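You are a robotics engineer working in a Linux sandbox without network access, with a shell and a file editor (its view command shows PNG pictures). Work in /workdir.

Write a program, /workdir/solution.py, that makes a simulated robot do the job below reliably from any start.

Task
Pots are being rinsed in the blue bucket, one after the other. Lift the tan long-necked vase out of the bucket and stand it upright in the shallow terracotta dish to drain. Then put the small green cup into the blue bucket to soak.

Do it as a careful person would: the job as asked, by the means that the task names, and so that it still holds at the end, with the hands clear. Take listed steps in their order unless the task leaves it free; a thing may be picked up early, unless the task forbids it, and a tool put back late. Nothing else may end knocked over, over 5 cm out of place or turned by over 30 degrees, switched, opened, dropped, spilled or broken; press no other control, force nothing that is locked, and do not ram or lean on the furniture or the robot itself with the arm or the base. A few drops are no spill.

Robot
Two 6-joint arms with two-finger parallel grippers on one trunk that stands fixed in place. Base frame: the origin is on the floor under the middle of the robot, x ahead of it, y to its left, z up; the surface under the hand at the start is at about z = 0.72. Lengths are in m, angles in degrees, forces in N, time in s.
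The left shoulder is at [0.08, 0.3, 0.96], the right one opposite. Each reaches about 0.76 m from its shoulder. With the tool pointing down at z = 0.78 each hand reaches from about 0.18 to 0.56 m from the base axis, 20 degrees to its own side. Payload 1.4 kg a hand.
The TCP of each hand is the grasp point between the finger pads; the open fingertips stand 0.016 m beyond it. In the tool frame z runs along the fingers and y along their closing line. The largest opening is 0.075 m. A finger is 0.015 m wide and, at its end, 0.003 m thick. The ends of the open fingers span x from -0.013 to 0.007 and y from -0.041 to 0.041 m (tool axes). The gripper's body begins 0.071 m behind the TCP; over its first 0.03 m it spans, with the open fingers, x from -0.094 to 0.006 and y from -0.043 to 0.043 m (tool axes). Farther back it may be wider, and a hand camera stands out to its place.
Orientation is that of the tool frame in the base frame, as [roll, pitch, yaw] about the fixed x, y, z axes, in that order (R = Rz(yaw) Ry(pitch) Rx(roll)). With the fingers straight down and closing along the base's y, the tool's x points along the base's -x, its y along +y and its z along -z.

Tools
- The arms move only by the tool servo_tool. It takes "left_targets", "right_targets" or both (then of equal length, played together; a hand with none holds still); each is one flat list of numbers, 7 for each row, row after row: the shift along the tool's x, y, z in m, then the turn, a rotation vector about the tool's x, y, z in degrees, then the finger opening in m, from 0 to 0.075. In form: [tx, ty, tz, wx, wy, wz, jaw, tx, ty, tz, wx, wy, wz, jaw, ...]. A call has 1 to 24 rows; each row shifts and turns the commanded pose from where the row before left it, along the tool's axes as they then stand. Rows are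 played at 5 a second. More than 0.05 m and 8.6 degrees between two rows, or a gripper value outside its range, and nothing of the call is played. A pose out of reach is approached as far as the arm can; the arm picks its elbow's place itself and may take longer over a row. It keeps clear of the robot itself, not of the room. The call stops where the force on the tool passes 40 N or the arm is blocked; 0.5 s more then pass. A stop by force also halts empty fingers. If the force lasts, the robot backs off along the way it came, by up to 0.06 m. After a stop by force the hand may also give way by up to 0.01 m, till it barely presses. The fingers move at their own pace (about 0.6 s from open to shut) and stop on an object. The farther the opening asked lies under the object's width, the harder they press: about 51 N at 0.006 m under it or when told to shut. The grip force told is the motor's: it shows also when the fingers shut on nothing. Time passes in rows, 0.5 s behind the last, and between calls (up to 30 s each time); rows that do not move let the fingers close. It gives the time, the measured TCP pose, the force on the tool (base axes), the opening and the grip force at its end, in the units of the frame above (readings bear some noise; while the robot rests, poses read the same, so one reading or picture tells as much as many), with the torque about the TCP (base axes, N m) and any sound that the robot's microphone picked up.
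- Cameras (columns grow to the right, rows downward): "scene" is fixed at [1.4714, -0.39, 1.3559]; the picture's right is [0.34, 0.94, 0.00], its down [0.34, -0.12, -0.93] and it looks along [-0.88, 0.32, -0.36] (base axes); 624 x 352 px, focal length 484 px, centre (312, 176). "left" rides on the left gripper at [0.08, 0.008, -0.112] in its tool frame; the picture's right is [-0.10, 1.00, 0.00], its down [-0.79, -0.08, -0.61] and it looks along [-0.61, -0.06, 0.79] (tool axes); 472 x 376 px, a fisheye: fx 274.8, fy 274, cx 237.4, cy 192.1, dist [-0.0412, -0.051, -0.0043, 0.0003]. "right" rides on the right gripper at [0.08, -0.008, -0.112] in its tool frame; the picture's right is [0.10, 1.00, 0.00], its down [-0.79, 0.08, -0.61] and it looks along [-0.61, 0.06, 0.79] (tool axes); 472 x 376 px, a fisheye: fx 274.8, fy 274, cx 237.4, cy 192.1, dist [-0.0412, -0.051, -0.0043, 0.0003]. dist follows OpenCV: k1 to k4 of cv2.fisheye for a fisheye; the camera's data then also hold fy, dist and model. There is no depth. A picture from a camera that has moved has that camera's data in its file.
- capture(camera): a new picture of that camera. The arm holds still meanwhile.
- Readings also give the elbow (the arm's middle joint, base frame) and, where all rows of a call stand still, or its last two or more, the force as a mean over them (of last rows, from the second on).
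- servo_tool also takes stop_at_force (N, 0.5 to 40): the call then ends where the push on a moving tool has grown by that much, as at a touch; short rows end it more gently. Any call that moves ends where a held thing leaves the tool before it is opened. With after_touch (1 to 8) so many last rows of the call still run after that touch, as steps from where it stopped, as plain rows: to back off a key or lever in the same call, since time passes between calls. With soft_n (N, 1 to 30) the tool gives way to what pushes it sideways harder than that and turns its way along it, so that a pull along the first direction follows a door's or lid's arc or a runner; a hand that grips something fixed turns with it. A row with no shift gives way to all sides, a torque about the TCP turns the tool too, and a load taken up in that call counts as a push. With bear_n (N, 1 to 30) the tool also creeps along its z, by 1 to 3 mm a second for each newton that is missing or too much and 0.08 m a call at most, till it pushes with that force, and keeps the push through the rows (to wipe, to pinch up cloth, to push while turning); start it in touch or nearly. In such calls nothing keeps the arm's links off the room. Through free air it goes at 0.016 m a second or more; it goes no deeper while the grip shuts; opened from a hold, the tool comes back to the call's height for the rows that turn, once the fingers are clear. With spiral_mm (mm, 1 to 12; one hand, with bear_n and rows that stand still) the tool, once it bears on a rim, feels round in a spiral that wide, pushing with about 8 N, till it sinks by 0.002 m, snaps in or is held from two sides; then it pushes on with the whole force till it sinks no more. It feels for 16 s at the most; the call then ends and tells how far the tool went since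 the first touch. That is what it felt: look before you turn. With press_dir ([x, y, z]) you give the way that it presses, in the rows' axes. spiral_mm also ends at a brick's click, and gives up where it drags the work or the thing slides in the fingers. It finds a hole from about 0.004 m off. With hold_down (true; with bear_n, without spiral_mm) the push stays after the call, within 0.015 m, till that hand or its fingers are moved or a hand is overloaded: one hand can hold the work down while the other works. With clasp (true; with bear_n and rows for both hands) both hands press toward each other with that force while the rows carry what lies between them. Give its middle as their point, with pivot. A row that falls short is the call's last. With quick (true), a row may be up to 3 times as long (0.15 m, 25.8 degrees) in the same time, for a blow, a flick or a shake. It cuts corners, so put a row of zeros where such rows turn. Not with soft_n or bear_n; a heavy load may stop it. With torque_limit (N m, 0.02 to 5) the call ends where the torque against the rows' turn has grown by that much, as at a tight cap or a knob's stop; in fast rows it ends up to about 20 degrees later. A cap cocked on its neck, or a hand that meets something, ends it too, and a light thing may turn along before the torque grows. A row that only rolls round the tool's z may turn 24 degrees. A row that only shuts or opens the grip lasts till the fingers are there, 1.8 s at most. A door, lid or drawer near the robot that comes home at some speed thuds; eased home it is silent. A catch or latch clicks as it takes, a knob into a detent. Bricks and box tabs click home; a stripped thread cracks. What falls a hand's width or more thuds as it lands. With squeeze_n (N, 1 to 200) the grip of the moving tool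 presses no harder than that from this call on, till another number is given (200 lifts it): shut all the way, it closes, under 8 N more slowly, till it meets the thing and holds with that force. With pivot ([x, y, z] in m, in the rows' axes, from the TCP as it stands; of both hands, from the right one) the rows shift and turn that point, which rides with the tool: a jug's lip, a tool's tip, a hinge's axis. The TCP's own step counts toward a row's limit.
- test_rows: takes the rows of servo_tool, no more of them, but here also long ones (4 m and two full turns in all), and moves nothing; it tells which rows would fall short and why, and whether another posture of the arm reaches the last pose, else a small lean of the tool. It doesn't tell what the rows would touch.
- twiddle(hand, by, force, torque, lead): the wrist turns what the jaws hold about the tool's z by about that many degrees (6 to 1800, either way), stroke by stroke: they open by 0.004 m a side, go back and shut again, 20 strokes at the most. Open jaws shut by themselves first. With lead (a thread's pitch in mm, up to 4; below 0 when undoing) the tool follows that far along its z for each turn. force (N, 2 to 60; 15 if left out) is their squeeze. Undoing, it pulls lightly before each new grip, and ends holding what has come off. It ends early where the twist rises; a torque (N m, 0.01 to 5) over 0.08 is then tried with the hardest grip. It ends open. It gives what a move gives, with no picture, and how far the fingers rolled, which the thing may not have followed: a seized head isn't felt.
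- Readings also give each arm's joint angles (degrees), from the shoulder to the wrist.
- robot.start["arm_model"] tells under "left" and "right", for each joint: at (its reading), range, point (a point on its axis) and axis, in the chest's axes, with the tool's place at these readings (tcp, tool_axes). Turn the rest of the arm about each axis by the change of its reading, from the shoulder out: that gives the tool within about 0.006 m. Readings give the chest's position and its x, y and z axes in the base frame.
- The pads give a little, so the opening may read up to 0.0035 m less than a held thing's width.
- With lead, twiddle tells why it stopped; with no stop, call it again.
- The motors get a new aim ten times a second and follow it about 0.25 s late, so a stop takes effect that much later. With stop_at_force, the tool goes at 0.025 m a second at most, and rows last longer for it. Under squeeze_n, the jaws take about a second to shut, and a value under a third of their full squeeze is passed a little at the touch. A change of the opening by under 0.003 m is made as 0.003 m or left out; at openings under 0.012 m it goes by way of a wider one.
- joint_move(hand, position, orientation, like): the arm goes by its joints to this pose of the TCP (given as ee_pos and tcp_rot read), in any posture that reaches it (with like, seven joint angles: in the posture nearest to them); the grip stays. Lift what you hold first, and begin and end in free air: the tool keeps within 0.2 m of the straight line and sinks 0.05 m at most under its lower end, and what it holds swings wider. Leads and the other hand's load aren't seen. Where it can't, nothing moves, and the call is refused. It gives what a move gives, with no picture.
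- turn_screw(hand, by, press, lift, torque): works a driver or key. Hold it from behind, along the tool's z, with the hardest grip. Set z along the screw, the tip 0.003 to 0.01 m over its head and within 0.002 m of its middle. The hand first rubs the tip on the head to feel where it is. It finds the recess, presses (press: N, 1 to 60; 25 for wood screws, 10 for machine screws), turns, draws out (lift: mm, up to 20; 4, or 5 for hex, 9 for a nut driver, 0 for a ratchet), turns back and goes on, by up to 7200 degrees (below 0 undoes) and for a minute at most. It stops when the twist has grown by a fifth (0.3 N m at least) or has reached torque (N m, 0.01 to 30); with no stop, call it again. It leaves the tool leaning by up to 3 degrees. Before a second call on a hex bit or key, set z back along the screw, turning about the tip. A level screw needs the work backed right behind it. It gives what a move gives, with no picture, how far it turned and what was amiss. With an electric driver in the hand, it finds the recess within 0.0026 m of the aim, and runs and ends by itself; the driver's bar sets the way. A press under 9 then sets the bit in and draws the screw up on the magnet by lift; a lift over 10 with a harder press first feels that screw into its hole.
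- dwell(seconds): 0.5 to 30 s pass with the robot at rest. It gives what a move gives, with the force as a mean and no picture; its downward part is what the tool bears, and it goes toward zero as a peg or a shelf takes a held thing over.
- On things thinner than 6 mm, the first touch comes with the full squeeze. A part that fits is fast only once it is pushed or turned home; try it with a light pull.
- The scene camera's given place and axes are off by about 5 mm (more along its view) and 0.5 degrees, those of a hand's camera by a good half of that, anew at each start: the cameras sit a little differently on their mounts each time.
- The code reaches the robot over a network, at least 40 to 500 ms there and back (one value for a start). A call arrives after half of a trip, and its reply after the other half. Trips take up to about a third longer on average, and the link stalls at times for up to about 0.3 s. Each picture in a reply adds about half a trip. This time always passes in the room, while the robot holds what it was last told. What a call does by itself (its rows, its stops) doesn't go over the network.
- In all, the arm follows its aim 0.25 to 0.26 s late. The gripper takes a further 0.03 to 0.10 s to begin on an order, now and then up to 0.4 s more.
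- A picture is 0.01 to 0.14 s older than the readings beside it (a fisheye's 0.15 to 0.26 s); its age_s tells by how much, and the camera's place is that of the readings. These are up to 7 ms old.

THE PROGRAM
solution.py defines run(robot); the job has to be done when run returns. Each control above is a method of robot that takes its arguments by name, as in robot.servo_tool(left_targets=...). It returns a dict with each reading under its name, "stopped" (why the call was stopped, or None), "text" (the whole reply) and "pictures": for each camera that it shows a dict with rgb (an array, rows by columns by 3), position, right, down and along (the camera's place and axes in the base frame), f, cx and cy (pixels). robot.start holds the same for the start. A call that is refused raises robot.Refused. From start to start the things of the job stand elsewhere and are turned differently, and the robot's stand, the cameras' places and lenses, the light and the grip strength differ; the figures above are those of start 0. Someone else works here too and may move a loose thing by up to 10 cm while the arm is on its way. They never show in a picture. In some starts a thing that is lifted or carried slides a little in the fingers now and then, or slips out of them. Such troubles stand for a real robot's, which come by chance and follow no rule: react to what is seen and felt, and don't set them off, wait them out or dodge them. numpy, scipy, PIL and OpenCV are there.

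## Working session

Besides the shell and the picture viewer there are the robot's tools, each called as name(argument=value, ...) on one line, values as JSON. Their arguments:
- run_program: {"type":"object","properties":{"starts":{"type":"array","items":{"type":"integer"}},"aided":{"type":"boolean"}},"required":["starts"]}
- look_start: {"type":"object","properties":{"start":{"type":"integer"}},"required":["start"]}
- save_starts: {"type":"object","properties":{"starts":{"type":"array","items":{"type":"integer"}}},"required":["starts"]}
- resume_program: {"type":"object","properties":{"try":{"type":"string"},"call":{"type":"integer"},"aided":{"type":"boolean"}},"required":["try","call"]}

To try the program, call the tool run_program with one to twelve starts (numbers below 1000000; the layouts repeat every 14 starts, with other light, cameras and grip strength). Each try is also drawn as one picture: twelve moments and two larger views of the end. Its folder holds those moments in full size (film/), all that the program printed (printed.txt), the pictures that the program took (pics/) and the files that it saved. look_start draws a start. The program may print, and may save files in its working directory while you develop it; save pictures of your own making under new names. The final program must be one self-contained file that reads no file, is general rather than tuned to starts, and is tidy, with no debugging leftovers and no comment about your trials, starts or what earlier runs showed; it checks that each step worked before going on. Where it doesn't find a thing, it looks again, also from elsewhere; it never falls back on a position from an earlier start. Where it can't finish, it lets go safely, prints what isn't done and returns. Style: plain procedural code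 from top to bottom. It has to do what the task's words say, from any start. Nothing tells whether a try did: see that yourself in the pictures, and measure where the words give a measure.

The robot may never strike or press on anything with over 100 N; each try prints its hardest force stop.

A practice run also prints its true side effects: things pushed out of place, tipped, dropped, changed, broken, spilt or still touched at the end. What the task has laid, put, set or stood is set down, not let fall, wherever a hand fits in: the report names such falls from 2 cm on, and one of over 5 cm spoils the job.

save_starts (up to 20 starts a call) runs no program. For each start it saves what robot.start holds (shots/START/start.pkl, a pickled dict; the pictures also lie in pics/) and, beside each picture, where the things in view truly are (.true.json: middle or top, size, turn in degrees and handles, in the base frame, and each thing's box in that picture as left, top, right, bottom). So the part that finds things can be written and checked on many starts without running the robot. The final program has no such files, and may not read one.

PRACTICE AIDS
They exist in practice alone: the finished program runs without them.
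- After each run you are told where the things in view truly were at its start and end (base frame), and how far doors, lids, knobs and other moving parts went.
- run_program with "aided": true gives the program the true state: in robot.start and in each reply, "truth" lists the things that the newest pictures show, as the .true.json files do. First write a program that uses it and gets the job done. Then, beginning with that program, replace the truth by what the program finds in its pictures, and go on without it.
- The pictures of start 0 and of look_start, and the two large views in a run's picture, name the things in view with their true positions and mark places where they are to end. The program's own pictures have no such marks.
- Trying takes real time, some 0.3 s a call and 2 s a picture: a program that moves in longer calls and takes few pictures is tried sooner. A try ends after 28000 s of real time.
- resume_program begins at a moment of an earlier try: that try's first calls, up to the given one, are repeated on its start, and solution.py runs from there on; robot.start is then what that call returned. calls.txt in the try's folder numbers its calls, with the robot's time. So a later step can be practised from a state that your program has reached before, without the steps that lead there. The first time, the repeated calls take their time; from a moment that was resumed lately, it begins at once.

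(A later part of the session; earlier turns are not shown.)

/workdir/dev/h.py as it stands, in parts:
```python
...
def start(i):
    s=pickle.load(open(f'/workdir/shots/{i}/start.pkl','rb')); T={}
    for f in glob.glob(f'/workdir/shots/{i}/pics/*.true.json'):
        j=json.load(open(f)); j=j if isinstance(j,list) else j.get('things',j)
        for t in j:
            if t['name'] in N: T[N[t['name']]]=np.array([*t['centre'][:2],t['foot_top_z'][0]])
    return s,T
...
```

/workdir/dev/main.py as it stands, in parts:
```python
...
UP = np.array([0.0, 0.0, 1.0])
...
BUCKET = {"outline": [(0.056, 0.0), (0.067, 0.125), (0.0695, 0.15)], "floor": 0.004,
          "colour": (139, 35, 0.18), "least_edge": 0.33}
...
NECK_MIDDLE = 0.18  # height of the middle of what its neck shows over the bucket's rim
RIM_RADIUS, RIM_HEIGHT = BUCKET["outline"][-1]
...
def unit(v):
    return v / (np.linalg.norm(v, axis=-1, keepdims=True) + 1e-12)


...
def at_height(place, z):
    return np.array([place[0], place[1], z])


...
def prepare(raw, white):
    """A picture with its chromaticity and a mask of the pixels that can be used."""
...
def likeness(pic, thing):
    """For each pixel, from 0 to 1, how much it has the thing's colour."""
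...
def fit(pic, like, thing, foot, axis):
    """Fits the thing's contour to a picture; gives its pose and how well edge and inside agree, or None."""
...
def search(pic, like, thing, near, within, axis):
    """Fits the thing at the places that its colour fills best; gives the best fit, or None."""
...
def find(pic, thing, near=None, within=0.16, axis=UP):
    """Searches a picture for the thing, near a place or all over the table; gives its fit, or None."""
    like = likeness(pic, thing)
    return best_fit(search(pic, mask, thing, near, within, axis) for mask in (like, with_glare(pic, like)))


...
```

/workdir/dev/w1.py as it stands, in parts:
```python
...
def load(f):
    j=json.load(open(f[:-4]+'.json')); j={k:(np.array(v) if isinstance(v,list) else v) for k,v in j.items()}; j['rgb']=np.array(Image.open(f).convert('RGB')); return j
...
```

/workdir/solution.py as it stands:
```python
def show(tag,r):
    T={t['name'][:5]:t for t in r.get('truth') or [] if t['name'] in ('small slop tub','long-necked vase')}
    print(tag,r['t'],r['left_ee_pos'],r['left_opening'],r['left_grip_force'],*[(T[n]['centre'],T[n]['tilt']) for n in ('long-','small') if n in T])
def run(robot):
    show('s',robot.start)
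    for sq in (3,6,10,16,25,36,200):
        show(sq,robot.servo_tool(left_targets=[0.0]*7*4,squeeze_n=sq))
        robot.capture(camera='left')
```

resume_program(try="056_start90", call=56, aided=true)

```text
start 90: the program ran to its end; ended at 111 s after 14 calls; force stops 0; side effects: neck vase is still touched; something was spilt; picture: runs/062_start90/film.png
truly, at the start (base frame, m): long-necked vase middle [0.5, 0.01, 0.829], turned -90.0 degrees; terracotta dish middle [0.475, 0.401, 0.74], turned -107.0 degrees; green cup middle [0.604, -0.227, 0.751], turned 82.0 degrees; small slop tub middle [0.5, 0.012, 0.795], turned -90.0 degrees; wooden rib middle [0.483, -0.407, 0.723], turned -90.0 degrees; wooden modeling stick middle [0.645, -0.398, 0.724], turned -85.0 degrees; rubber kidney rib middle [0.679, -0.24, 0.723], turned -110.0 degrees; water pail middle [0.728, 0.358, 0.907], turned -90.0 degrees; banding wheel head middle [0.78, -0.428, 0.796], turned to -0.0 degrees (shut 0.0, open 360.0); throwing sponge middle [0.68, -0.04, 0.732]; wheel speed knob middle [0.722, 0.565, 0.836], turned to 0.0 degrees (shut 0.0, open 200.0); banding wheel middle [0.78, -0.428, 0.749], turned -90.0 degrees
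truly, at the end (base frame, m): long-necked vase middle [0.519, 0.005, 0.832], turned -86.0 degrees; terracotta dish middle [0.475, 0.401, 0.74], turned -107.0 degrees; green cup middle [0.604, -0.227, 0.751], turned 82.0 degrees; small slop tub middle [0.536, -0.01, 0.795], turned -90.0 degrees; wooden rib middle [0.483, -0.407, 0.723], turned -90.0 degrees; throwing sponge middle [0.68, -0.04, 0.732]; wooden modeling stick middle [0.645, -0.398, 0.724], turned -85.0 degrees; rubber kidney rib middle [0.679, -0.24, 0.723], turned -110.0 degrees; small porcelain lump middle [0.8, 0.101, 0.75]; water pail middle [0.728, 0.358, 0.907], turned -90.0 degrees; banding wheel head middle [0.78, -0.428, 0.796], turned to -0.0 degrees (shut 0.0, open 360.0); banding wheel middle [0.78, -0.428, 0.749], turned -90.0 degrees
truly, parts that move: banding wheel head turns from 0 (shut) to 360 (open) degrees: -0 at the start, -0 to -0 on the way, -0 at the end; wheel speed knob turns from 0 (shut) to 200 (open) degrees: 0 at the start, 0 to 0 on the way, 0 at the end
s 93.1 [0.5087, 0.0227, 0.8754] 0.0605 0.1 ([0.503, 0.016, 0.829], 2) ([0.5, 0.012, 0.795], 0)
3 96.4 [0.5076, 0.0212, 0.874] 0.0382 6.1 ([0.502, 0.021, 0.828], 1) ([0.501, 0.015, 0.795], 0)
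6 98.7 [0.5076, 0.0212, 0.874] 0.0382 5.4 ([0.502, 0.021, 0.828], 1) ([0.501, 0.015, 0.795], 0)
10 100.9 [0.5074, 0.021, 0.874] 0.038 9.9 ([0.502, 0.021, 0.828], 1) ([0.501, 0.015, 0.795], 0)
16 103.2 [0.5074, 0.0209, 0.874] 0.038 15.8 ([0.502, 0.021, 0.828], 1) ([0.501, 0.015, 0.795], 0)
25 105.5 [0.5074, 0.0209, 0.8739] 0.0378 25.7 ([0.502, 0.021, 0.828], 1) ([0.501, 0.015, 0.795], 0)
36 108.3 [0.5096, 0.0176, 0.8785] 0.0364 34.1 ([0.519, 0.005, 0.832], 27) ([0.536, -0.01, 0.795], 0)
200 110.7 [0.5095, 0.0174, 0.8786] 0.036 52.2 ([0.519, 0.005, 0.832], 27) ([0.536, -0.01, 0.795], 0)
```

```bash
cd /workdir && cp dev/main.py solution.py && cat > dev/op.py <<'E'
import glob,re,sys
for d in sorted(glob.glob('runs/0[3-5]*/trace.txt')):
    n=int(d[5:8])
    if n<39: continue
    L=open(d).read().split('\n'); i=0
    while i<len(L):
        if 'grasp_vase/grip' in L[i] and 'right_vase' not in L[i] and ' o0.' in L[i] and 'let_go' not in L[i]:
            j=i; ops=[]; z0=None; zl=None; res=''
            while j<len(L):
                m=re.search(r' l ([\d.]+) ([-\d.]+) ([\d.]+) lag.* o([\d.]+)',L[j])
                if m:
                    z0=z0 or float(m[3]); zl=float(m[3]); ops.append(float(m[4])*1000)
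                if '=> lift' in L[j]: res=L[j].split()[-1]; break
                j+=1
            print(d[5:-10],res,'z%3.0f'%((zl-z0)*1000),' '.join('%.1f'%o for o in ops[:20]))
            i=j
        i+=1
E
python dev/op.py | cut -c1-150
```

```text
046_start46 True z178 38.9 38.3 38.3 38.3 38.3 38.3 38.3 38.3 38.3 38.3 38.3 38.3 38.3 38.3 38.3 38.3
046_start54 True z182 38.9 38.2 38.2 38.2 38.2 38.2 38.2 38.2 38.2 37.5 37.5 37.5 37.5 37.5 37.5 37.5 37.5
046_start55 True z177 37.8 37.2 37.2 37.2 37.2 37.2 37.2 37.2 37.2 37.2 37.2 37.2 37.2 37.2 37.2 37.2
046_start57 True z180 37.7 37.2 37.2 37.2 37.2 37.1 37.1 37.1 37.0 37.0 37.0 37.0 37.0 37.0 37.0 37.0
047_start63 False z 55 37.6 37.2 37.2 37.2 37.2 37.2 37.2 35.2
047_start63 False z103 37.6 37.2 37.2 37.4 37.4 37.4 37.0 36.7 36.6 0.0
047_start63 True z184 38.4 37.9 37.9 37.8 37.8 37.8 37.8 37.8 37.0 37.0 37.0 37.0 37.0 37.0 37.0 37.0
047_start64 True z181 38.1 37.5 37.5 37.5 37.5 37.5 37.5 37.5 37.5 37.5 37.5 37.5 37.5 37.5 37.5 37.5
047_start65 True z191 37.0 36.7 36.7 36.7 36.7 36.5 36.5 36.5 36.5 36.5 36.5 36.5 35.7 35.0 35.0 35.0 35.0
047_start66 True z179 38.0 37.2 37.2 37.2 37.2 37.2 37.2 37.2 37.2 37.2 37.2 37.2 37.2 37.2 37.2
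047_start67 True z180 38.0 37.4 37.4 37.6 37.4 37.4 37.3 37.3 37.3 37.3 37.3 37.3 37.3 37.3 37.3 37.3
047_start68 True z181 37.8 37.2 37.2 37.2 37.0 37.0 37.0 37.0 37.0 37.0 37.0 37.0 37.0 37.0 37.0 37.0 37.0
047_start69 False z153 38.2 37.6 37.6 37.6 37.6 37.6 37.6 37.6 37.4 37.4 37.4 0.0
047_start69 True z189 38.4 37.8 37.8 37.8 37.8 36.4 36.4 36.4 36.4 36.4 36.4 35.8 35.8 35.8 35.8 35.8
047_start70 True z180 37.7 37.4 37.4 37.4 37.4 37.4 37.1 37.1 37.1 37.1 37.1 37.1 37.1 37.1 37.1 37.1
047_start71 True z179 38.2 37.8 37.8 37.8 37.8 37.8 37.8 37.8 37.8 37.0 37.0 37.0 37.0 37.0 37.0
047_start72 True z180 38.1 37.4 37.4 37.4 37.4 37.4 37.4 37.4 37.4 37.4 37.4 37.4 37.4 37.4 37.4 37.4
047_start73 False z105 38.7 38.2 38.2 38.1 38.1 38.1 38.1 38.1 38.1 38.0 38.0 0.0
047_start73 True z179 38.2 37.7 37.7 37.6 37.6 37.4 37.4 37.4 37.4 37.4 37.4 37.4 37.4 37.4 37.4 37.4
047_start74 True z179 38.7 38.2 38.2 38.2 38.2 38.2 38.0 38.0 38.0 38.0 38.0 38.0 38.0 38.0 38.0 38.0 38.0
055_start75 True z178 37.6 37.2 36.8 36.8 36.8 36.8 36.8 36.8 36.8 36.8 36.8 36.8 36.8 36.8 36.8 36.8 36.8 36.8 36.8 36.8
055_start76 True z180 38.1 37.6 37.6 37.6 37.6 37.6 37.6 37.6 37.6 37.6 37.6 37.6 37.6 37.6 37.6 37.6 37.6 37.6
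055_start77 True z180 37.8 37.5 37.5 37.5 37.5 37.5 37.5 37.2 37.2 37.2 37.2 37.2 37.2 37.2 37.2 37.2 37.2
055_start78 True z180 38.0 37.5 37.5 37.5 37.5 37.5 37.5 37.2 37.2 37.2 37.2 37.2 37.2 37.2 37.2 37.2 37.2 37.2
055_start79 True z180 38.4 37.8 37.8 37.8 37.8 37.8 37.8 37.8 37.8 37.8 37.8 37.8 37.8 37.8 37.8 37.8 37.8 37.8
055_start80 True z181 37.4 36.8 36.8 36.8 36.8 36.8 36.8 36.8 36.8 36.8 36.8 36.8 36.8 36.8 36.8 36.8 36.8 36.8
055_start81 True z178 37.2 36.7 36.7 36.7 36.7 36.7 36.7 36.7 36.7 36.7 36.7 36.7 36.5 36.5 36.5 36.5 36.5 36.5 36.5
055_start82 True z190 37.8 37.5 37.5 37.5 37.5 37.5 37.5 37.5 37.5 37.3 37.3 37.3 37.3 37.3 37.3 37.3 37.3 37.3 37.3
055_start83 True z180 39.5 38.9 38.9 38.9 38.9 38.7 38.7 38.7 38.7 38.7 38.7 38.7 38.7 38.7 38.7 38.7 38.7 38.7
055_start84 True z180 37.4 36.9 36.9 36.9 36.9 36.7 36.7 36.7 36.7 36.7 36.7 36.7 36.7 36.7 36.7 36.7 36.7 36.7
055_start85 True z187 37.2 36.9 36.9 36.9 36.9 36.9 36.9 36.9 36.9 36.9 36.9 36.9 36.9 36.5 36.5 36.5 36.5 36.5 36.5
055_start86 True z195 38.4 37.9 37.9 37.9 37.9 36.5 36.5 36.5 36.5 36.5 36.5 36.5 36.5 36.5 36.5 36.5
057_start87 True z180 38.2 37.8 37.8 37.8 37.8 37.8 37.6 37.6 37.6 37.4 37.4 37.4 37.4 37.4 37.4 37.4 37.4 37.4 37.4 37.4
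057_start88 False z 47 38.8 38.1 38.1 38.1 38.1 38.1 38.1 38.1 38.1 38.1 38.1 38.1 39.1
057_start88 True z181 39.4 38.8 38.8 38.8 38.8 38.8 38.8 38.4 38.4 38.4 38.4 38.4 38.4 38.4 38.4 38.4 38.4 38.4 38.4
057_start90 True z179 38.3 37.6 37.6 37.6 37.6 37.6 37.6 37.6 37.6 37.6 37.6 37.6 37.4 37.4 37.4 37.4 37.4 37.4 37.4
```

```bash
cd /workdir && ls runs/062_start90/pics | grep png | tail -9; python - <<'E'
import glob,cv2,numpy as np
fs=sorted(glob.glob('/workdir/runs/062_start90/pics/*left.png'))[-7:]
ims=[cv2.imread(fs[i]) for i in (0,4,5)]
cv2.imwrite('/tmp/a.png',np.hstack(ims))
E
```

```text
075_left.png
078_left.png
080_left.png
082_left.png
085_left.png
087_left.png
089_left.png
```

View /tmp/a.png

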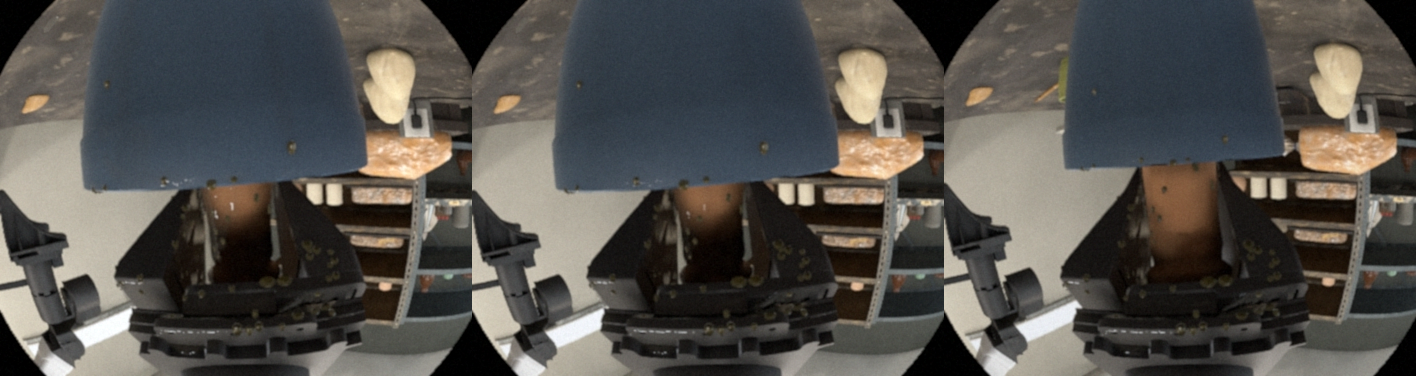

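```bash
cd /workdir && cat > dev/p1.py <<'E'
import json,glob,os,sys,numpy as np
Rc=np.array([[0.10,1,0],[-0.79,0.08,-0.61],[-0.61,0.06,0.79]]); pc=np.array([0.08,-0.008,-0.112])
u,_,v=np.linalg.svd(Rc); Rc=u@v
for run,a,b in (('056_start87',93,305),('056_start88',148,260)):
  print(run)
  for f in sorted(glob.glob(f'runs/{run}/pics/*right.json')):
    n=int(os.path.basename(f)[:3])
    if not a<=n<=b: continue
    j=json.load(open(f)); A=np.array([j['right'],j['down'],j['along']]); R=A.T@Rc; p=np.array(j['position'])-R@pc
    z=R[:,2]; print(n,p.round(3),'tilt %.0f yaw %.0f'%(np.degrees(np.arccos(-z[2])),np.degrees(np.arctan2(z[1],z[0]))),'y-slope %.0f'%np.degrees(np.arcsin(R[2,1])),'cam z %.3f'%j['position'][2])
E
python dev/p1.py | head -48; cat dev/kin.py | head -40; python - <<'E'
import pickle,glob,numpy as np
s=pickle.load(open('/workdir/shots/0/start.pkl','rb'))
for h in ('left','right'):
  m=s['arm_model'][h]
  for k,v in m.items(): print(k,v)
E
```

```text
056_start87
93 [ 0.518 -0.168  1.002] tilt 28 yaw 16 y-slope 0 cam z 1.064
97 [ 0.598 -0.121  0.93 ] tilt 38 yaw 18 y-slope -0 cam z 0.969
101 [ 0.648 -0.116  0.835] tilt 45 yaw 19 y-slope 1 cam z 0.857
103 [ 0.657 -0.119  0.791] tilt 46 yaw 19 y-slope 0 cam z 0.810
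115 [ 0.656 -0.121  0.828] tilt 47 yaw 19 y-slope 0 cam z 0.845
126 [ 0.561 -0.146  1.003] tilt 41 yaw 17 y-slope 0 cam z 1.034
130 [ 0.614 -0.129  0.859] tilt 69 yaw 31 y-slope -6 cam z 0.826
132 [ 0.681 -0.105  0.818] tilt 69 yaw 30 y-slope -6 cam z 0.785
134 [ 0.726 -0.075  0.792] tilt 68 yaw 31 y-slope -5 cam z 0.761
138 [ 0.731 -0.07   0.787] tilt 70 yaw 31 y-slope -5 cam z 0.751
152 [ 0.576 -0.173  1.   ] tilt 44 yaw 33 y-slope 1 cam z 1.026
156 [ 0.666 -0.104  0.919] tilt 59 yaw 30 y-slope 2 cam z 0.909
165 [ 0.555 -0.109  1.   ] tilt 44 yaw 4 y-slope 2 cam z 1.024
171 [ 0.599 -0.105  0.846] tilt 62 yaw 23 y-slope -14 cam z 0.832
174 [ 0.678 -0.088  0.81 ] tilt 63 yaw 23 y-slope -14 cam z 0.795
176 [ 0.73  -0.073  0.781] tilt 67 yaw 23 y-slope -15 cam z 0.756
187 [ 0.732 -0.073  0.808] tilt 68 yaw 23 y-slope -15 cam z 0.781
207 [ 0.608 -0.194  0.999] tilt 53 yaw 44 y-slope 2 cam z 1.003
212 [ 0.616 -0.122  0.849] tilt 72 yaw 22 y-slope -36 cam z 0.830
214 [ 0.691 -0.091  0.823] tilt 72 yaw 22 y-slope -36 cam z 0.803
216 [ 0.742 -0.072  0.799] tilt 72 yaw 21 y-slope -36 cam z 0.779
228 [ 0.584 -0.099  0.999] tilt 54 yaw -7 y-slope 3 cam z 1.000
231 [ 0.616 -0.119  0.851] tilt 71 yaw 20 y-slope -20 cam z 0.820
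233 [ 0.694 -0.115  0.823] tilt 71 yaw 20 y-slope -21 cam z 0.793
235 [ 0.749 -0.099  0.801] tilt 70 yaw 20 y-slope -21 cam z 0.771
239 [ 0.753 -0.1    0.795] tilt 74 yaw 20 y-slope -21 cam z 0.758
248 [ 0.585 -0.153  0.997] tilt 46 yaw 18 y-slope 2 cam z 1.018
253 [ 0.617 -0.128  0.843] tilt 73 yaw 20 y-slope -30 cam z 0.815
256 [ 0.694 -0.109  0.826] tilt 73 yaw 20 y-slope -30 cam z 0.797
258 [ 0.752 -0.097  0.805] tilt 73 yaw 19 y-slope -30 cam z 0.776
270 [ 0.602 -0.187  0.999] tilt 49 yaw 32 y-slope 2 cam z 1.012
274 [ 0.621 -0.137  0.849] tilt 74 yaw 18 y-slope -23 cam z 0.814
277 [ 0.697 -0.113  0.833] tilt 75 yaw 18 y-slope -23 cam z 0.794
279 [ 0.75  -0.099  0.811] tilt 75 yaw 18 y-slope -23 cam z 0.774
281 [ 0.753 -0.101  0.805] tilt 74 yaw 18 y-slope -23 cam z 0.769
292 [ 0.642 -0.098  0.998] tilt 61 yaw 3 y-slope 3 cam z 0.981
297 [ 0.587 -0.158  0.998] tilt 46 yaw 17 y-slope 2 cam z 1.019
301 [ 0.687 -0.109  0.915] tilt 67 yaw 18 y-slope 1 cam z 0.885
304 [ 0.762 -0.095  0.815] tilt 80 yaw 18 y-slope 1 cam z 0.756
056_start88
148 [ 0.591 -0.164  0.999] tilt 41 yaw 14 y-slope -0 cam z 1.030
150 [ 0.621 -0.147  0.917] tilt 39 yaw 24 y-slope -2 cam z 0.953
154 [ 0.679 -0.126  0.821] tilt 50 yaw 24 y-slope -2 cam z 0.833
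157 [ 0.686 -0.118  0.782] tilt 49 yaw 24 y-slope -2 cam z 0.795
168 [ 0.689 -0.118  0.81 ] tilt 49 yaw 23 y-slope -2 cam z 0.823
171 [ 0.691 -0.117  0.841] tilt 51 yaw 23 y-slope -3 cam z 0.849
173 [ 0.686 -0.118  0.867] tilt 51 yaw 23 y-slope -3 cam z 0.875
import numpy as np, pickle
from scipy.spatial.transform import Rotation as Rot
from scipy.optimize import least_squares
def fk(model,q,chest=np.array([0,0,0.96]),pts=False):
    R=np.eye(3); t=np.zeros(3); P=[]
    for at,p,a,qi in zip(model['at'],model['point'],model['axis'],q):
        a=np.array(a); p=np.array(p)
        P.append(R@p+t+chest)
        if not a.any(): continue
        Ri=Rot.from_rotvec(a/np.linalg.norm(a)*np.radians(qi-at)).as_matrix()
        t=R@(p-Ri@p)+t; R=R@Ri
    out=(R@np.array(model['tcp'])+t+chest, R@np.array(model['tool_axes']).T)
    return out+(P,) if pts else out
def ori(heading,tilt):
    h,t=np.radians([heading,tilt])
    z=np.array([np.cos(h)*np.sin(t),np.sin(h)*np.sin(t),-np.cos(t)])
    y=np.array([-np.sin(h),np.cos(h),0])
    return np.column_stack([np.cross(y,z),y,z])
def ik(model,p,R,q0=None):
    idx=[0,1,3,4,5,6]
    rg=np.array(model['range'])[idx]
    q0=np.array(model['at'] if q0 is None else q0)
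    def res(x):
        q=q0.copy(); q[idx]=x
        pp,RR=fk(model,q)
        return np.r_[(pp-p)*1000,Rot.from_matrix(R.T@RR).as_rotvec()*300]
    s=least_squares(res,np.clip(q0[idx],rg[:,0]+.1,rg[:,1]-.1),bounds=(rg[:,0],rg[:,1]))
    q=q0.copy(); q[idx]=s.x
    return q,np.linalg.norm(s.fun)
if __name__=='__main__':
    d=pickle.load(open('shots/0/start.pkl','rb'))
    m=d['arm_model']['left']
    for z in (0.775,0.83,0.91,0.96,1.09,1.12):
        print('z',z)
        for tilt in (0,15,25,30,35,40,45,55,65,75,90):
            ok=[]
            for r in np.arange(0.24,0.85,0.01):
                q,e=ik(m,np.array([0.06+r,0.3,z]),ori(0,tilt))
                if e<1 and q[3]>12: ok.append(r)
            print('   tilt',tilt,'r %.2f..%.2f'%(min(ok),max(ok)) if ok else None)
at [-0.21, 26.71, 0.0, 93.07, 59.8, 90.44, -0.31]
range [[-148.0, 173.0], [-88.0, 118.0], [0.0, 0.0], [2.0, 175.0], [-88.0, 88.0], [2.0, 178.0], [-118.0, 118.0]]
point [[0.06, 0.3, -0.0409], [0.08, 0.3, 0.0], [0.08, 0.3, 0.0], [0.1987, 0.3005, 0.2358], [0.4411, 0.3014, 0.1662], [0.4812, 0.3015, 0.0925], [0.4419, 0.3017, 0.0569]]
axis [[0.0, 0.0, -1.0], [-0.0037, 1.0, 0.0], [0.0, 0.0, 0.0], [-0.0037, 1.0, 0.0], [-0.0037, 1.0, 0.0], [1.0, 0.0037, 0.0074], [-0.0073, -0.0077, 0.9999]]
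slides [False, False, False, False, False, False, False]
tcp [0.3989, 0.3028, -0.0744]
tool_axes [[-1.0, 0.0017, -0.0073], [0.0016, 1.0, 0.0077], [0.0073, 0.0077, -0.9999]]
at [0.28, 26.78, 0.0, 93.24, 59.71, 90.38, -0.34]
range [[-148.0, 173.0], [-88.0, 118.0], [0.0, 0.0], [2.0, 175.0], [-88.0, 88.0], [2.0, 178.0], [-118.0, 118.0]]
point [[0.06, -0.3, -0.0409], [0.08, -0.2999, 0.0], [0.08, -0.2999, 0.0], [0.199, -0.2993, 0.2357], [0.4411, -0.2981, 0.1651], [0.481, -0.2979, 0.0912], [0.4416, -0.2983, 0.0558]]
axis [[0.0, 0.0, 1.0], [-0.005, 1.0, 0.0], [0.0, 0.0, 0.0], [-0.005, 1.0, 0.0], [-0.005, 1.0, 0.0], [-1.0, -0.005, -0.0048], [0.0048, -0.0066, -1.0]]
slides [False, False, False, False, False, False, False]
tcp [0.3983, -0.2997, -0.0754]
tool_axes [[-0.9999, -0.0109, -0.0048], [-0.0108, 0.9999, -0.0067], [0.0048, -0.0066, -1.0]]
```

```bash
cd /workdir && cat > dev/op2.py <<'E'
import glob,re
for d in sorted(glob.glob('runs/0[3-5]*/trace.txt')):
    n=int(d[5:8])
    if n<30: continue
    T=open(d).read(); k=T.find('=> drain_vase')
    if k<0: continue
    v=[round(float(x)*1000) for x in re.findall(r'grip VASE len ([\d.]+)',T[:k])]
    vl=''.join(x[0] for x in re.findall(r'=> lift (\w+)',T[:k]))
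    out=[]
    for m in re.finditer(r'grip CUP len ([\d.]+)|=> (lift|grip|enter_bucket) (\S+)|find_cup CUP: (\[.*?\]).*?ax (LYING\[.*?\])',T[k:]):
        if m[1]: out.append(str(round(float(m[1])*1000)))
        elif m[2]: out.append(m[2][0].upper()+{'T':'+','F':'-','N':'-','[':'+'}[m[3][0]])
        else: out.append('LY'+re.sub(' +',' ',m[4])+re.sub(' +',' ',m[5][5:]))
    c=[int(o) for o in out if o.isdigit()]
    if 'F' in vl or (v and max(v)-v[0]>6) or any(o.endswith('-') for o in out) or (c and max(c)-c[0]>4):
        print(d[5:-10],'vase',vl,(v[0],max(v)) if v else '','|',' '.join(out)[:330])
E
python dev/op2.py
```

```text
037_start46 vase T (178, 178) | 56 57 58 59 59 60 60 L+ 62 56 60 E+
037_start48 vase F (181, 181) | 
038_start48 vase T (183, 183) | L- 54 53 54 54 54 54 54 L+ 56 55 55 E+
039_start52 vase T (184, 184) | L- 54 L- L- 57 57 56 56 56 56 57 L+ 56 56 56 E+
039_start54 vase FT (184, 184) | 55 55 55 56 55 56 55 L+ 57 57 58 E+
039_start57 vase FT (182, 186) | 52 53 53 53 53 52 53 53 L+ 54 55 54 E+
039_start61 vase T (182, 182) | 56 57 L- LY[ 0.604 -0.119 0.745][-0.21 0.98 -0. ] LY[ 0.609 -0.045 0.744][ 0.15 -0.99 -0. ] 30 31 30 30 30 30 30 L+ 45 46 46 E+ 47 46 47 E+
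041_start16 vase T (150, 171) | 
041_start48 vase F (166, 166) | 
041_start57 vase T (152, 169) | 
047_start63 vase FFT (204, 204) | G+ L- G+ L- G+ 55 56 56 56 56 57 56 L+ 57 57 57 E+
047_start64 vase T (157, 157) | G+ 54 54 54 55 56 56 57 L+ 58 58 58 E+ 59 58 59 E+ 59 58 59 E+
047_start65 vase T (156, 170) | LY[ 0.579 -0.167 0.745][ 1. -0.09 -0. ] G+ 57 56 56 56 56 56 57 L+ 57 58 57 E+ 56 56 56 E+ 56 55 55 E+
047_start69 vase FT (153, 166) | G+ 54 56 57 57 57 57 57 L+ 54 54 54 E+
047_start73 vase FT (154, 154) | G+ 54 L- G+ 52 54 51 52 51 51 51 L+ 53 52 52 E+
057_start88 vase FT (153, 192) | LY[ 0.715 -0.132 0.744][-0.9 0.43 0. ] G+ 58 59 59 59 60 60 61 L+ 62 60 61 E+
```

```bash
cd /workdir && cat > dev/b1.py <<'E'
import pickle,glob,sys,numpy as np,time
from multiprocessing import Pool
ns={}; exec(open('dev/main.py').read(),ns); globals().update({k:v for k,v in ns.items() if not k.startswith('__')})
def one(d):
    L=pickle.load(open(d,'rb')); E=[e for e in L if e['thing']=='NECK' and 'grasp_vase' in e['chain'] and e['res']]
    out=[]
    k=0
    while k+1<len(E) and E[k+1]['n']-E[k]['n']<8: k+=1
    for e in E[max(k-1,0):k+1]:
        p=dict(e['pic']); pic=prepare(p,e['white']); pic['usable']=p['usable'].astype(np.float32); pic['axes']=p['axes']
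        n=e['res']; t=time.time(); b=fit(pic,likeness(pic,BUCKET),BUCKET,n['foot']+NECK_MIDDLE*(n['axis']-UP)-BUCKET['floor']*UP,UP); t1=time.time()-t
        b2=find(pic,BUCKET,n['foot']+NECK_MIDDLE*(n['axis']-UP),0.03); t2=time.time()-t-t1
        ah=unit(at_height(n['foot']-np.array([0.06,0.3,0]),0)); y=np.cross(UP,ah); true=np.array([0,0.002,0])@y
        s=''
        for bb in (b,b2):
            if bb:
                dd=bb['foot']+RIM_HEIGHT*bb['axis']-n['foot']-NECK_MIDDLE*n['axis']; s+=' | lat %.1f al %.1f up %.0f e%.2f'%(1000*(dd@y-true),1000*dd@ah,1000*dd[2],bb['edge'])
            else: s+=' | none'
        out.append(s+' t%.1f %.1f'%(t1,t2))
    return d[5:-8]+'   '.join(out[-1:])+'   prev'+out[0][:28]
with Pool(4) as P:
    for r in P.map(one,sorted(glob.glob('runs/055*/log.pkl')+glob.glob('runs/057*/log.pkl')+glob.glob('runs/047*/log.pkl'))): print(r)
E
nproc; OMP_NUM_THREADS=1 python dev/b1.py
```

```text
2
047_start63 | lat 0.5 al -2.3 up -33 e0.68 | lat 0.5 al -2.2 up -33 e0.69 t0.2 1.7   prev | lat 0.5 al -1.9 up -35 e0
047_start64 | lat 0.1 al -3.2 up -33 e0.74 | lat 0.1 al -3.2 up -33 e0.75 t0.2 2.2   prev | lat 0.5 al -1.7 up -34 e0
047_start65 | lat 2.3 al -4.0 up -33 e0.52 | lat 2.3 al -4.0 up -33 e0.52 t0.2 2.1   prev | lat 2.3 al -1.2 up -33 e0
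047_start66 | lat 0.7 al -3.0 up -33 e0.73 | lat 0.7 al -3.0 up -33 e0.73 t0.2 2.0   prev | lat 0.7 al -2.4 up -35 e0
047_start67 | lat 0.8 al -3.7 up -33 e0.73 | lat 0.9 al -3.7 up -33 e0.73 t0.2 1.5   prev | lat 0.4 al -1.2 up -33 e0
047_start68 | lat 0.4 al -4.4 up -33 e0.69 | lat 0.5 al -4.4 up -33 e0.70 t0.2 2.2   prev | lat 0.5 al -3.5 up -33 e0
047_start69 | lat 1.2 al -2.5 up -33 e0.74 | lat 1.2 al -2.5 up -33 e0.74 t0.2 2.1   prev | lat 1.0 al -4.1 up -33 e0
047_start70 | lat -0.5 al -3.7 up -33 e0.73 | lat -0.5 al -3.7 up -33 e0.73 t0.2 2.2   prev | lat 0.2 al -3.7 up -34 e0
047_start71 | lat -0.4 al -3.5 up -33 e0.80 | lat -0.4 al -3.5 up -33 e0.80 t0.1 2.8   prev | lat -0.5 al -2.0 up -33 e
047_start72 | lat -0.2 al -2.8 up -33 e0.75 | lat -0.2 al -2.8 up -33 e0.75 t0.1 2.4   prev | lat -0.3 al -3.0 up -34 e
047_start73 | lat 1.5 al -2.2 up -33 e0.80 | lat 1.5 al -2.2 up -33 e0.80 t0.2 2.3   prev | lat 1.5 al -6.1 up -34 e0
047_start74 | lat -0.9 al -2.5 up -33 e0.77 | lat -0.9 al -2.5 up -33 e0.78 t0.1 0.5   prev | lat -1.3 al -2.7 up -34 e
055_start75 | lat 0.4 al -3.2 up -34 e0.60 | lat 0.4 al -3.2 up -34 e0.60 t0.1 1.3   prev | lat 0.3 al -3.3 up -34 e0
055_start76 | lat 2.0 al -3.5 up -33 e0.74 | lat 2.0 al -3.5 up -33 e0.74 t0.2 2.3   prev | lat 1.4 al -3.2 up -33 e0
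055_start77 | lat -0.2 al -3.5 up -33 e0.71 | lat -0.2 al -3.5 up -33 e0.71 t0.3 2.4   prev | lat 0.2 al -2.8 up -34 e0
055_start78 | lat 0.5 al -2.3 up -33 e0.71 | lat 0.5 al -2.3 up -33 e0.72 t0.2 1.7   prev | lat 0.3 al -0.7 up -35 e0
055_start79 | lat 1.5 al -3.9 up -33 e0.62 | lat 1.6 al -3.6 up -33 e0.70 t0.3 2.6   prev | lat 1.4 al -2.9 up -34 e0
055_start80 | lat 1.1 al -3.2 up -33 e0.78 | lat 1.1 al -3.3 up -33 e0.78 t0.2 2.6   prev | lat 1.2 al -5.5 up -34 e0
055_start81 | lat 0.6 al -3.0 up -33 e0.71 | lat 0.6 al -3.0 up -33 e0.70 t0.2 2.0   prev | lat 0.5 al -2.6 up -33 e0
055_start82 | lat 1.7 al -1.9 up -33 e0.71 | lat 1.7 al -1.9 up -33 e0.71 t0.1 1.6   prev | lat 1.8 al -2.4 up -34 e0
055_start83 | lat 1.4 al -2.7 up -33 e0.71 | lat 1.4 al -2.7 up -33 e0.71 t0.1 1.0   prev | lat 1.3 al -4.4 up -34 e0
055_start84 | lat -0.0 al -2.4 up -33 e0.77 | lat -0.0 al -2.4 up -33 e0.78 t0.2 2.2   prev | lat -0.8 al -0.3 up -33 e
055_start85 | lat -0.8 al -3.3 up -34 e0.77 | lat -0.7 al -3.3 up -34 e0.76 t0.2 2.4   prev | lat -0.8 al -1.6 up -33 e
055_start86 | lat 0.6 al -3.6 up -33 e0.76 | lat 0.6 al -3.5 up -33 e0.76 t0.1 2.3   prev | lat 0.4 al -3.3 up -33 e0
057_start87 | lat 0.8 al -3.1 up -33 e0.70 | lat 0.8 al -3.1 up -33 e0.70 t0.1 1.5   prev | lat 0.8 al -3.5 up -34 e0
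057_start88 | lat -0.3 al -3.0 up -33 e0.74 | lat -0.2 al -2.9 up -33 e0.74 t0.1 1.0   prev | lat -0.3 al -5.3 up -34 e
057_start90 | lat 1.9 al -3.4 up -33 e0.79 | lat 1.8 al -3.4 up -33 e0.79 t0.2 0.8   prev | lat 1.7 al -3.0 up -33 e0
```

```bash
cd /workdir && python - <<'E'
s=open('dev/b1.py').read()
s=s.replace("b2=find(pic,BUCKET,n['foot']+NECK_MIDDLE*(n['axis']-UP),0.03);","b2=None;")
s=s.replace("s+=' | lat %.1f al %.1f up %.0f e%.2f'%(1000*(dd@y-true),1000*dd@ah,1000*dd[2],bb['edge'])","s+=' | lat %4.1f  roll neck %4.1f bucket %4.1f  pitch neck %4.1f bucket %4.1f'%(1000*(dd@y-true),*np.degrees([n['axis']@y,bb['axis']@y,n['axis']@ah,bb['axis']@ah]))")
s=s.replace("else: s+=' | none'","").replace("+' t%.1f %.1f'%(t1,t2)","").replace("out[0][:28]","out[0][11:]").replace("Pool(4)","Pool(2)")
open('dev/b2.py','w').write(s)
E
OMP_NUM_THREADS=1 python dev/b2.py
```

```text
047_start63 | lat  0.5  roll neck  0.1 bucket  0.6  pitch neck -0.7 bucket -0.4   prev  roll neck  0.2 bucket  1.3  pitch neck  0.2 bucket -0.5
047_start64 | lat  0.1  roll neck  0.0 bucket  0.6  pitch neck -0.9 bucket -0.5   prev  roll neck -0.1 bucket  1.1  pitch neck -0.1 bucket -1.4
047_start65 | lat  2.3  roll neck -1.8 bucket -0.9  pitch neck -0.0 bucket  0.4   prev  roll neck -1.6 bucket -1.1  pitch neck  0.4 bucket  0.1
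047_start66 | lat  0.7  roll neck -0.3 bucket  0.2  pitch neck -0.5 bucket -0.4   prev  roll neck -0.3 bucket  0.8  pitch neck  0.1 bucket -0.7
047_start67 | lat  0.8  roll neck -0.6 bucket -0.1  pitch neck -0.5 bucket -0.1   prev  roll neck -0.7 bucket -0.6  pitch neck  0.1 bucket  0.2
047_start68 | lat  0.4  roll neck -0.4 bucket  0.4  pitch neck -0.8 bucket -1.0   prev  roll neck -0.5 bucket  0.3  pitch neck  0.5 bucket -0.8
047_start69 | lat  1.2  roll neck -1.2 bucket -0.7  pitch neck -0.4 bucket  0.9   prev  roll neck -1.2 bucket -0.9  pitch neck  0.9 bucket  0.8
047_start70 | lat -0.5  roll neck  0.6 bucket  1.1  pitch neck -0.4 bucket -0.7   prev  roll neck  0.2 bucket  1.4  pitch neck  0.1 bucket -0.5
047_start71 | lat -0.4  roll neck  1.8 bucket  2.5  pitch neck -0.4 bucket -0.3   prev  roll neck  1.5 bucket  2.1  pitch neck  0.1 bucket  0.1
047_start72 | lat -0.2  roll neck  0.9 bucket  1.3  pitch neck -0.6 bucket -0.2   prev  roll neck  0.3 bucket  0.9  pitch neck  0.6 bucket  0.1
047_start73 | lat  1.5  roll neck  0.2 bucket  1.1  pitch neck -0.4 bucket -0.2   prev  roll neck -0.6 bucket  1.1  pitch neck  0.8 bucket -0.9
047_start74 | lat -0.9  roll neck  2.1 bucket  2.8  pitch neck -0.4 bucket -0.3   prev  roll neck  2.0 bucket  2.4  pitch neck  0.9 bucket -0.1
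055_start75 | lat  0.4  roll neck -0.2 bucket  0.8  pitch neck -0.6 bucket -0.2   prev  roll neck -0.2 bucket  0.7  pitch neck  0.3 bucket -0.6
055_start76 | lat  2.0  roll neck -1.1 bucket  0.0  pitch neck -0.6 bucket  0.2   prev  roll neck -0.7 bucket -0.2  pitch neck  0.7 bucket -0.2
055_start77 | lat -0.2  roll neck  0.2 bucket  0.5  pitch neck -0.6 bucket -0.6   prev  roll neck  0.1 bucket  1.0  pitch neck  0.1 bucket -0.4
055_start78 | lat  0.5  roll neck  0.1 bucket  0.5  pitch neck -0.7 bucket -0.6   prev  roll neck  0.2 bucket  1.3  pitch neck -0.2 bucket -1.3
055_start79 | lat  1.5  roll neck -1.6 bucket -0.7  pitch neck -0.1 bucket  1.1   prev  roll neck -1.6 bucket -1.3  pitch neck  0.3 bucket  1.1
055_start80 | lat  1.1  roll neck -0.1 bucket  0.6  pitch neck -0.7 bucket -0.5   prev  roll neck -0.1 bucket  0.9  pitch neck  0.4 bucket -0.5
055_start81 | lat  0.6  roll neck -0.8 bucket -0.3  pitch neck -0.4 bucket  0.0   prev  roll neck -0.6 bucket -0.3  pitch neck -0.3 bucket  0.9
055_start82 | lat  1.7  roll neck -0.9 bucket  0.4  pitch neck -0.8 bucket -1.0   prev  roll neck -0.8 bucket  0.2  pitch neck  0.3 bucket -1.4
055_start83 | lat  1.4  roll neck -1.1 bucket -0.5  pitch neck -0.3 bucket  0.2   prev  roll neck -1.2 bucket -0.8  pitch neck  0.9 bucket -0.0
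055_start84 | lat -0.0  roll neck  0.4 bucket  1.3  pitch neck -0.5 bucket  0.3   prev  roll neck  0.4 bucket  1.0  pitch neck  0.2 bucket -0.1
055_start85 | lat -0.8  roll neck  1.4 bucket  1.9  pitch neck -0.4 bucket -0.1   prev  roll neck  1.3 bucket  1.6  pitch neck  0.5 bucket  0.4
055_start86 | lat  0.6  roll neck  0.7 bucket  1.4  pitch neck -0.5 bucket -0.3   prev  roll neck  0.5 bucket  1.0  pitch neck  0.7 bucket -0.4
057_start87 | lat  0.8  roll neck  0.3 bucket  1.2  pitch neck -0.4 bucket -0.2   prev  roll neck -0.3 bucket  1.1  pitch neck  0.4 bucket -0.5
057_start88 | lat -0.3  roll neck  1.9 bucket  2.9  pitch neck -0.4 bucket -0.7   prev  roll neck  1.7 bucket  2.8  pitch neck  0.4 bucket -1.1
057_start90 | lat  1.9  roll neck -1.3 bucket -0.5  pitch neck -0.3 bucket  0.7   prev  roll neck -1.3 bucket -0.5  pitch neck -0.2 bucket  0.6
```

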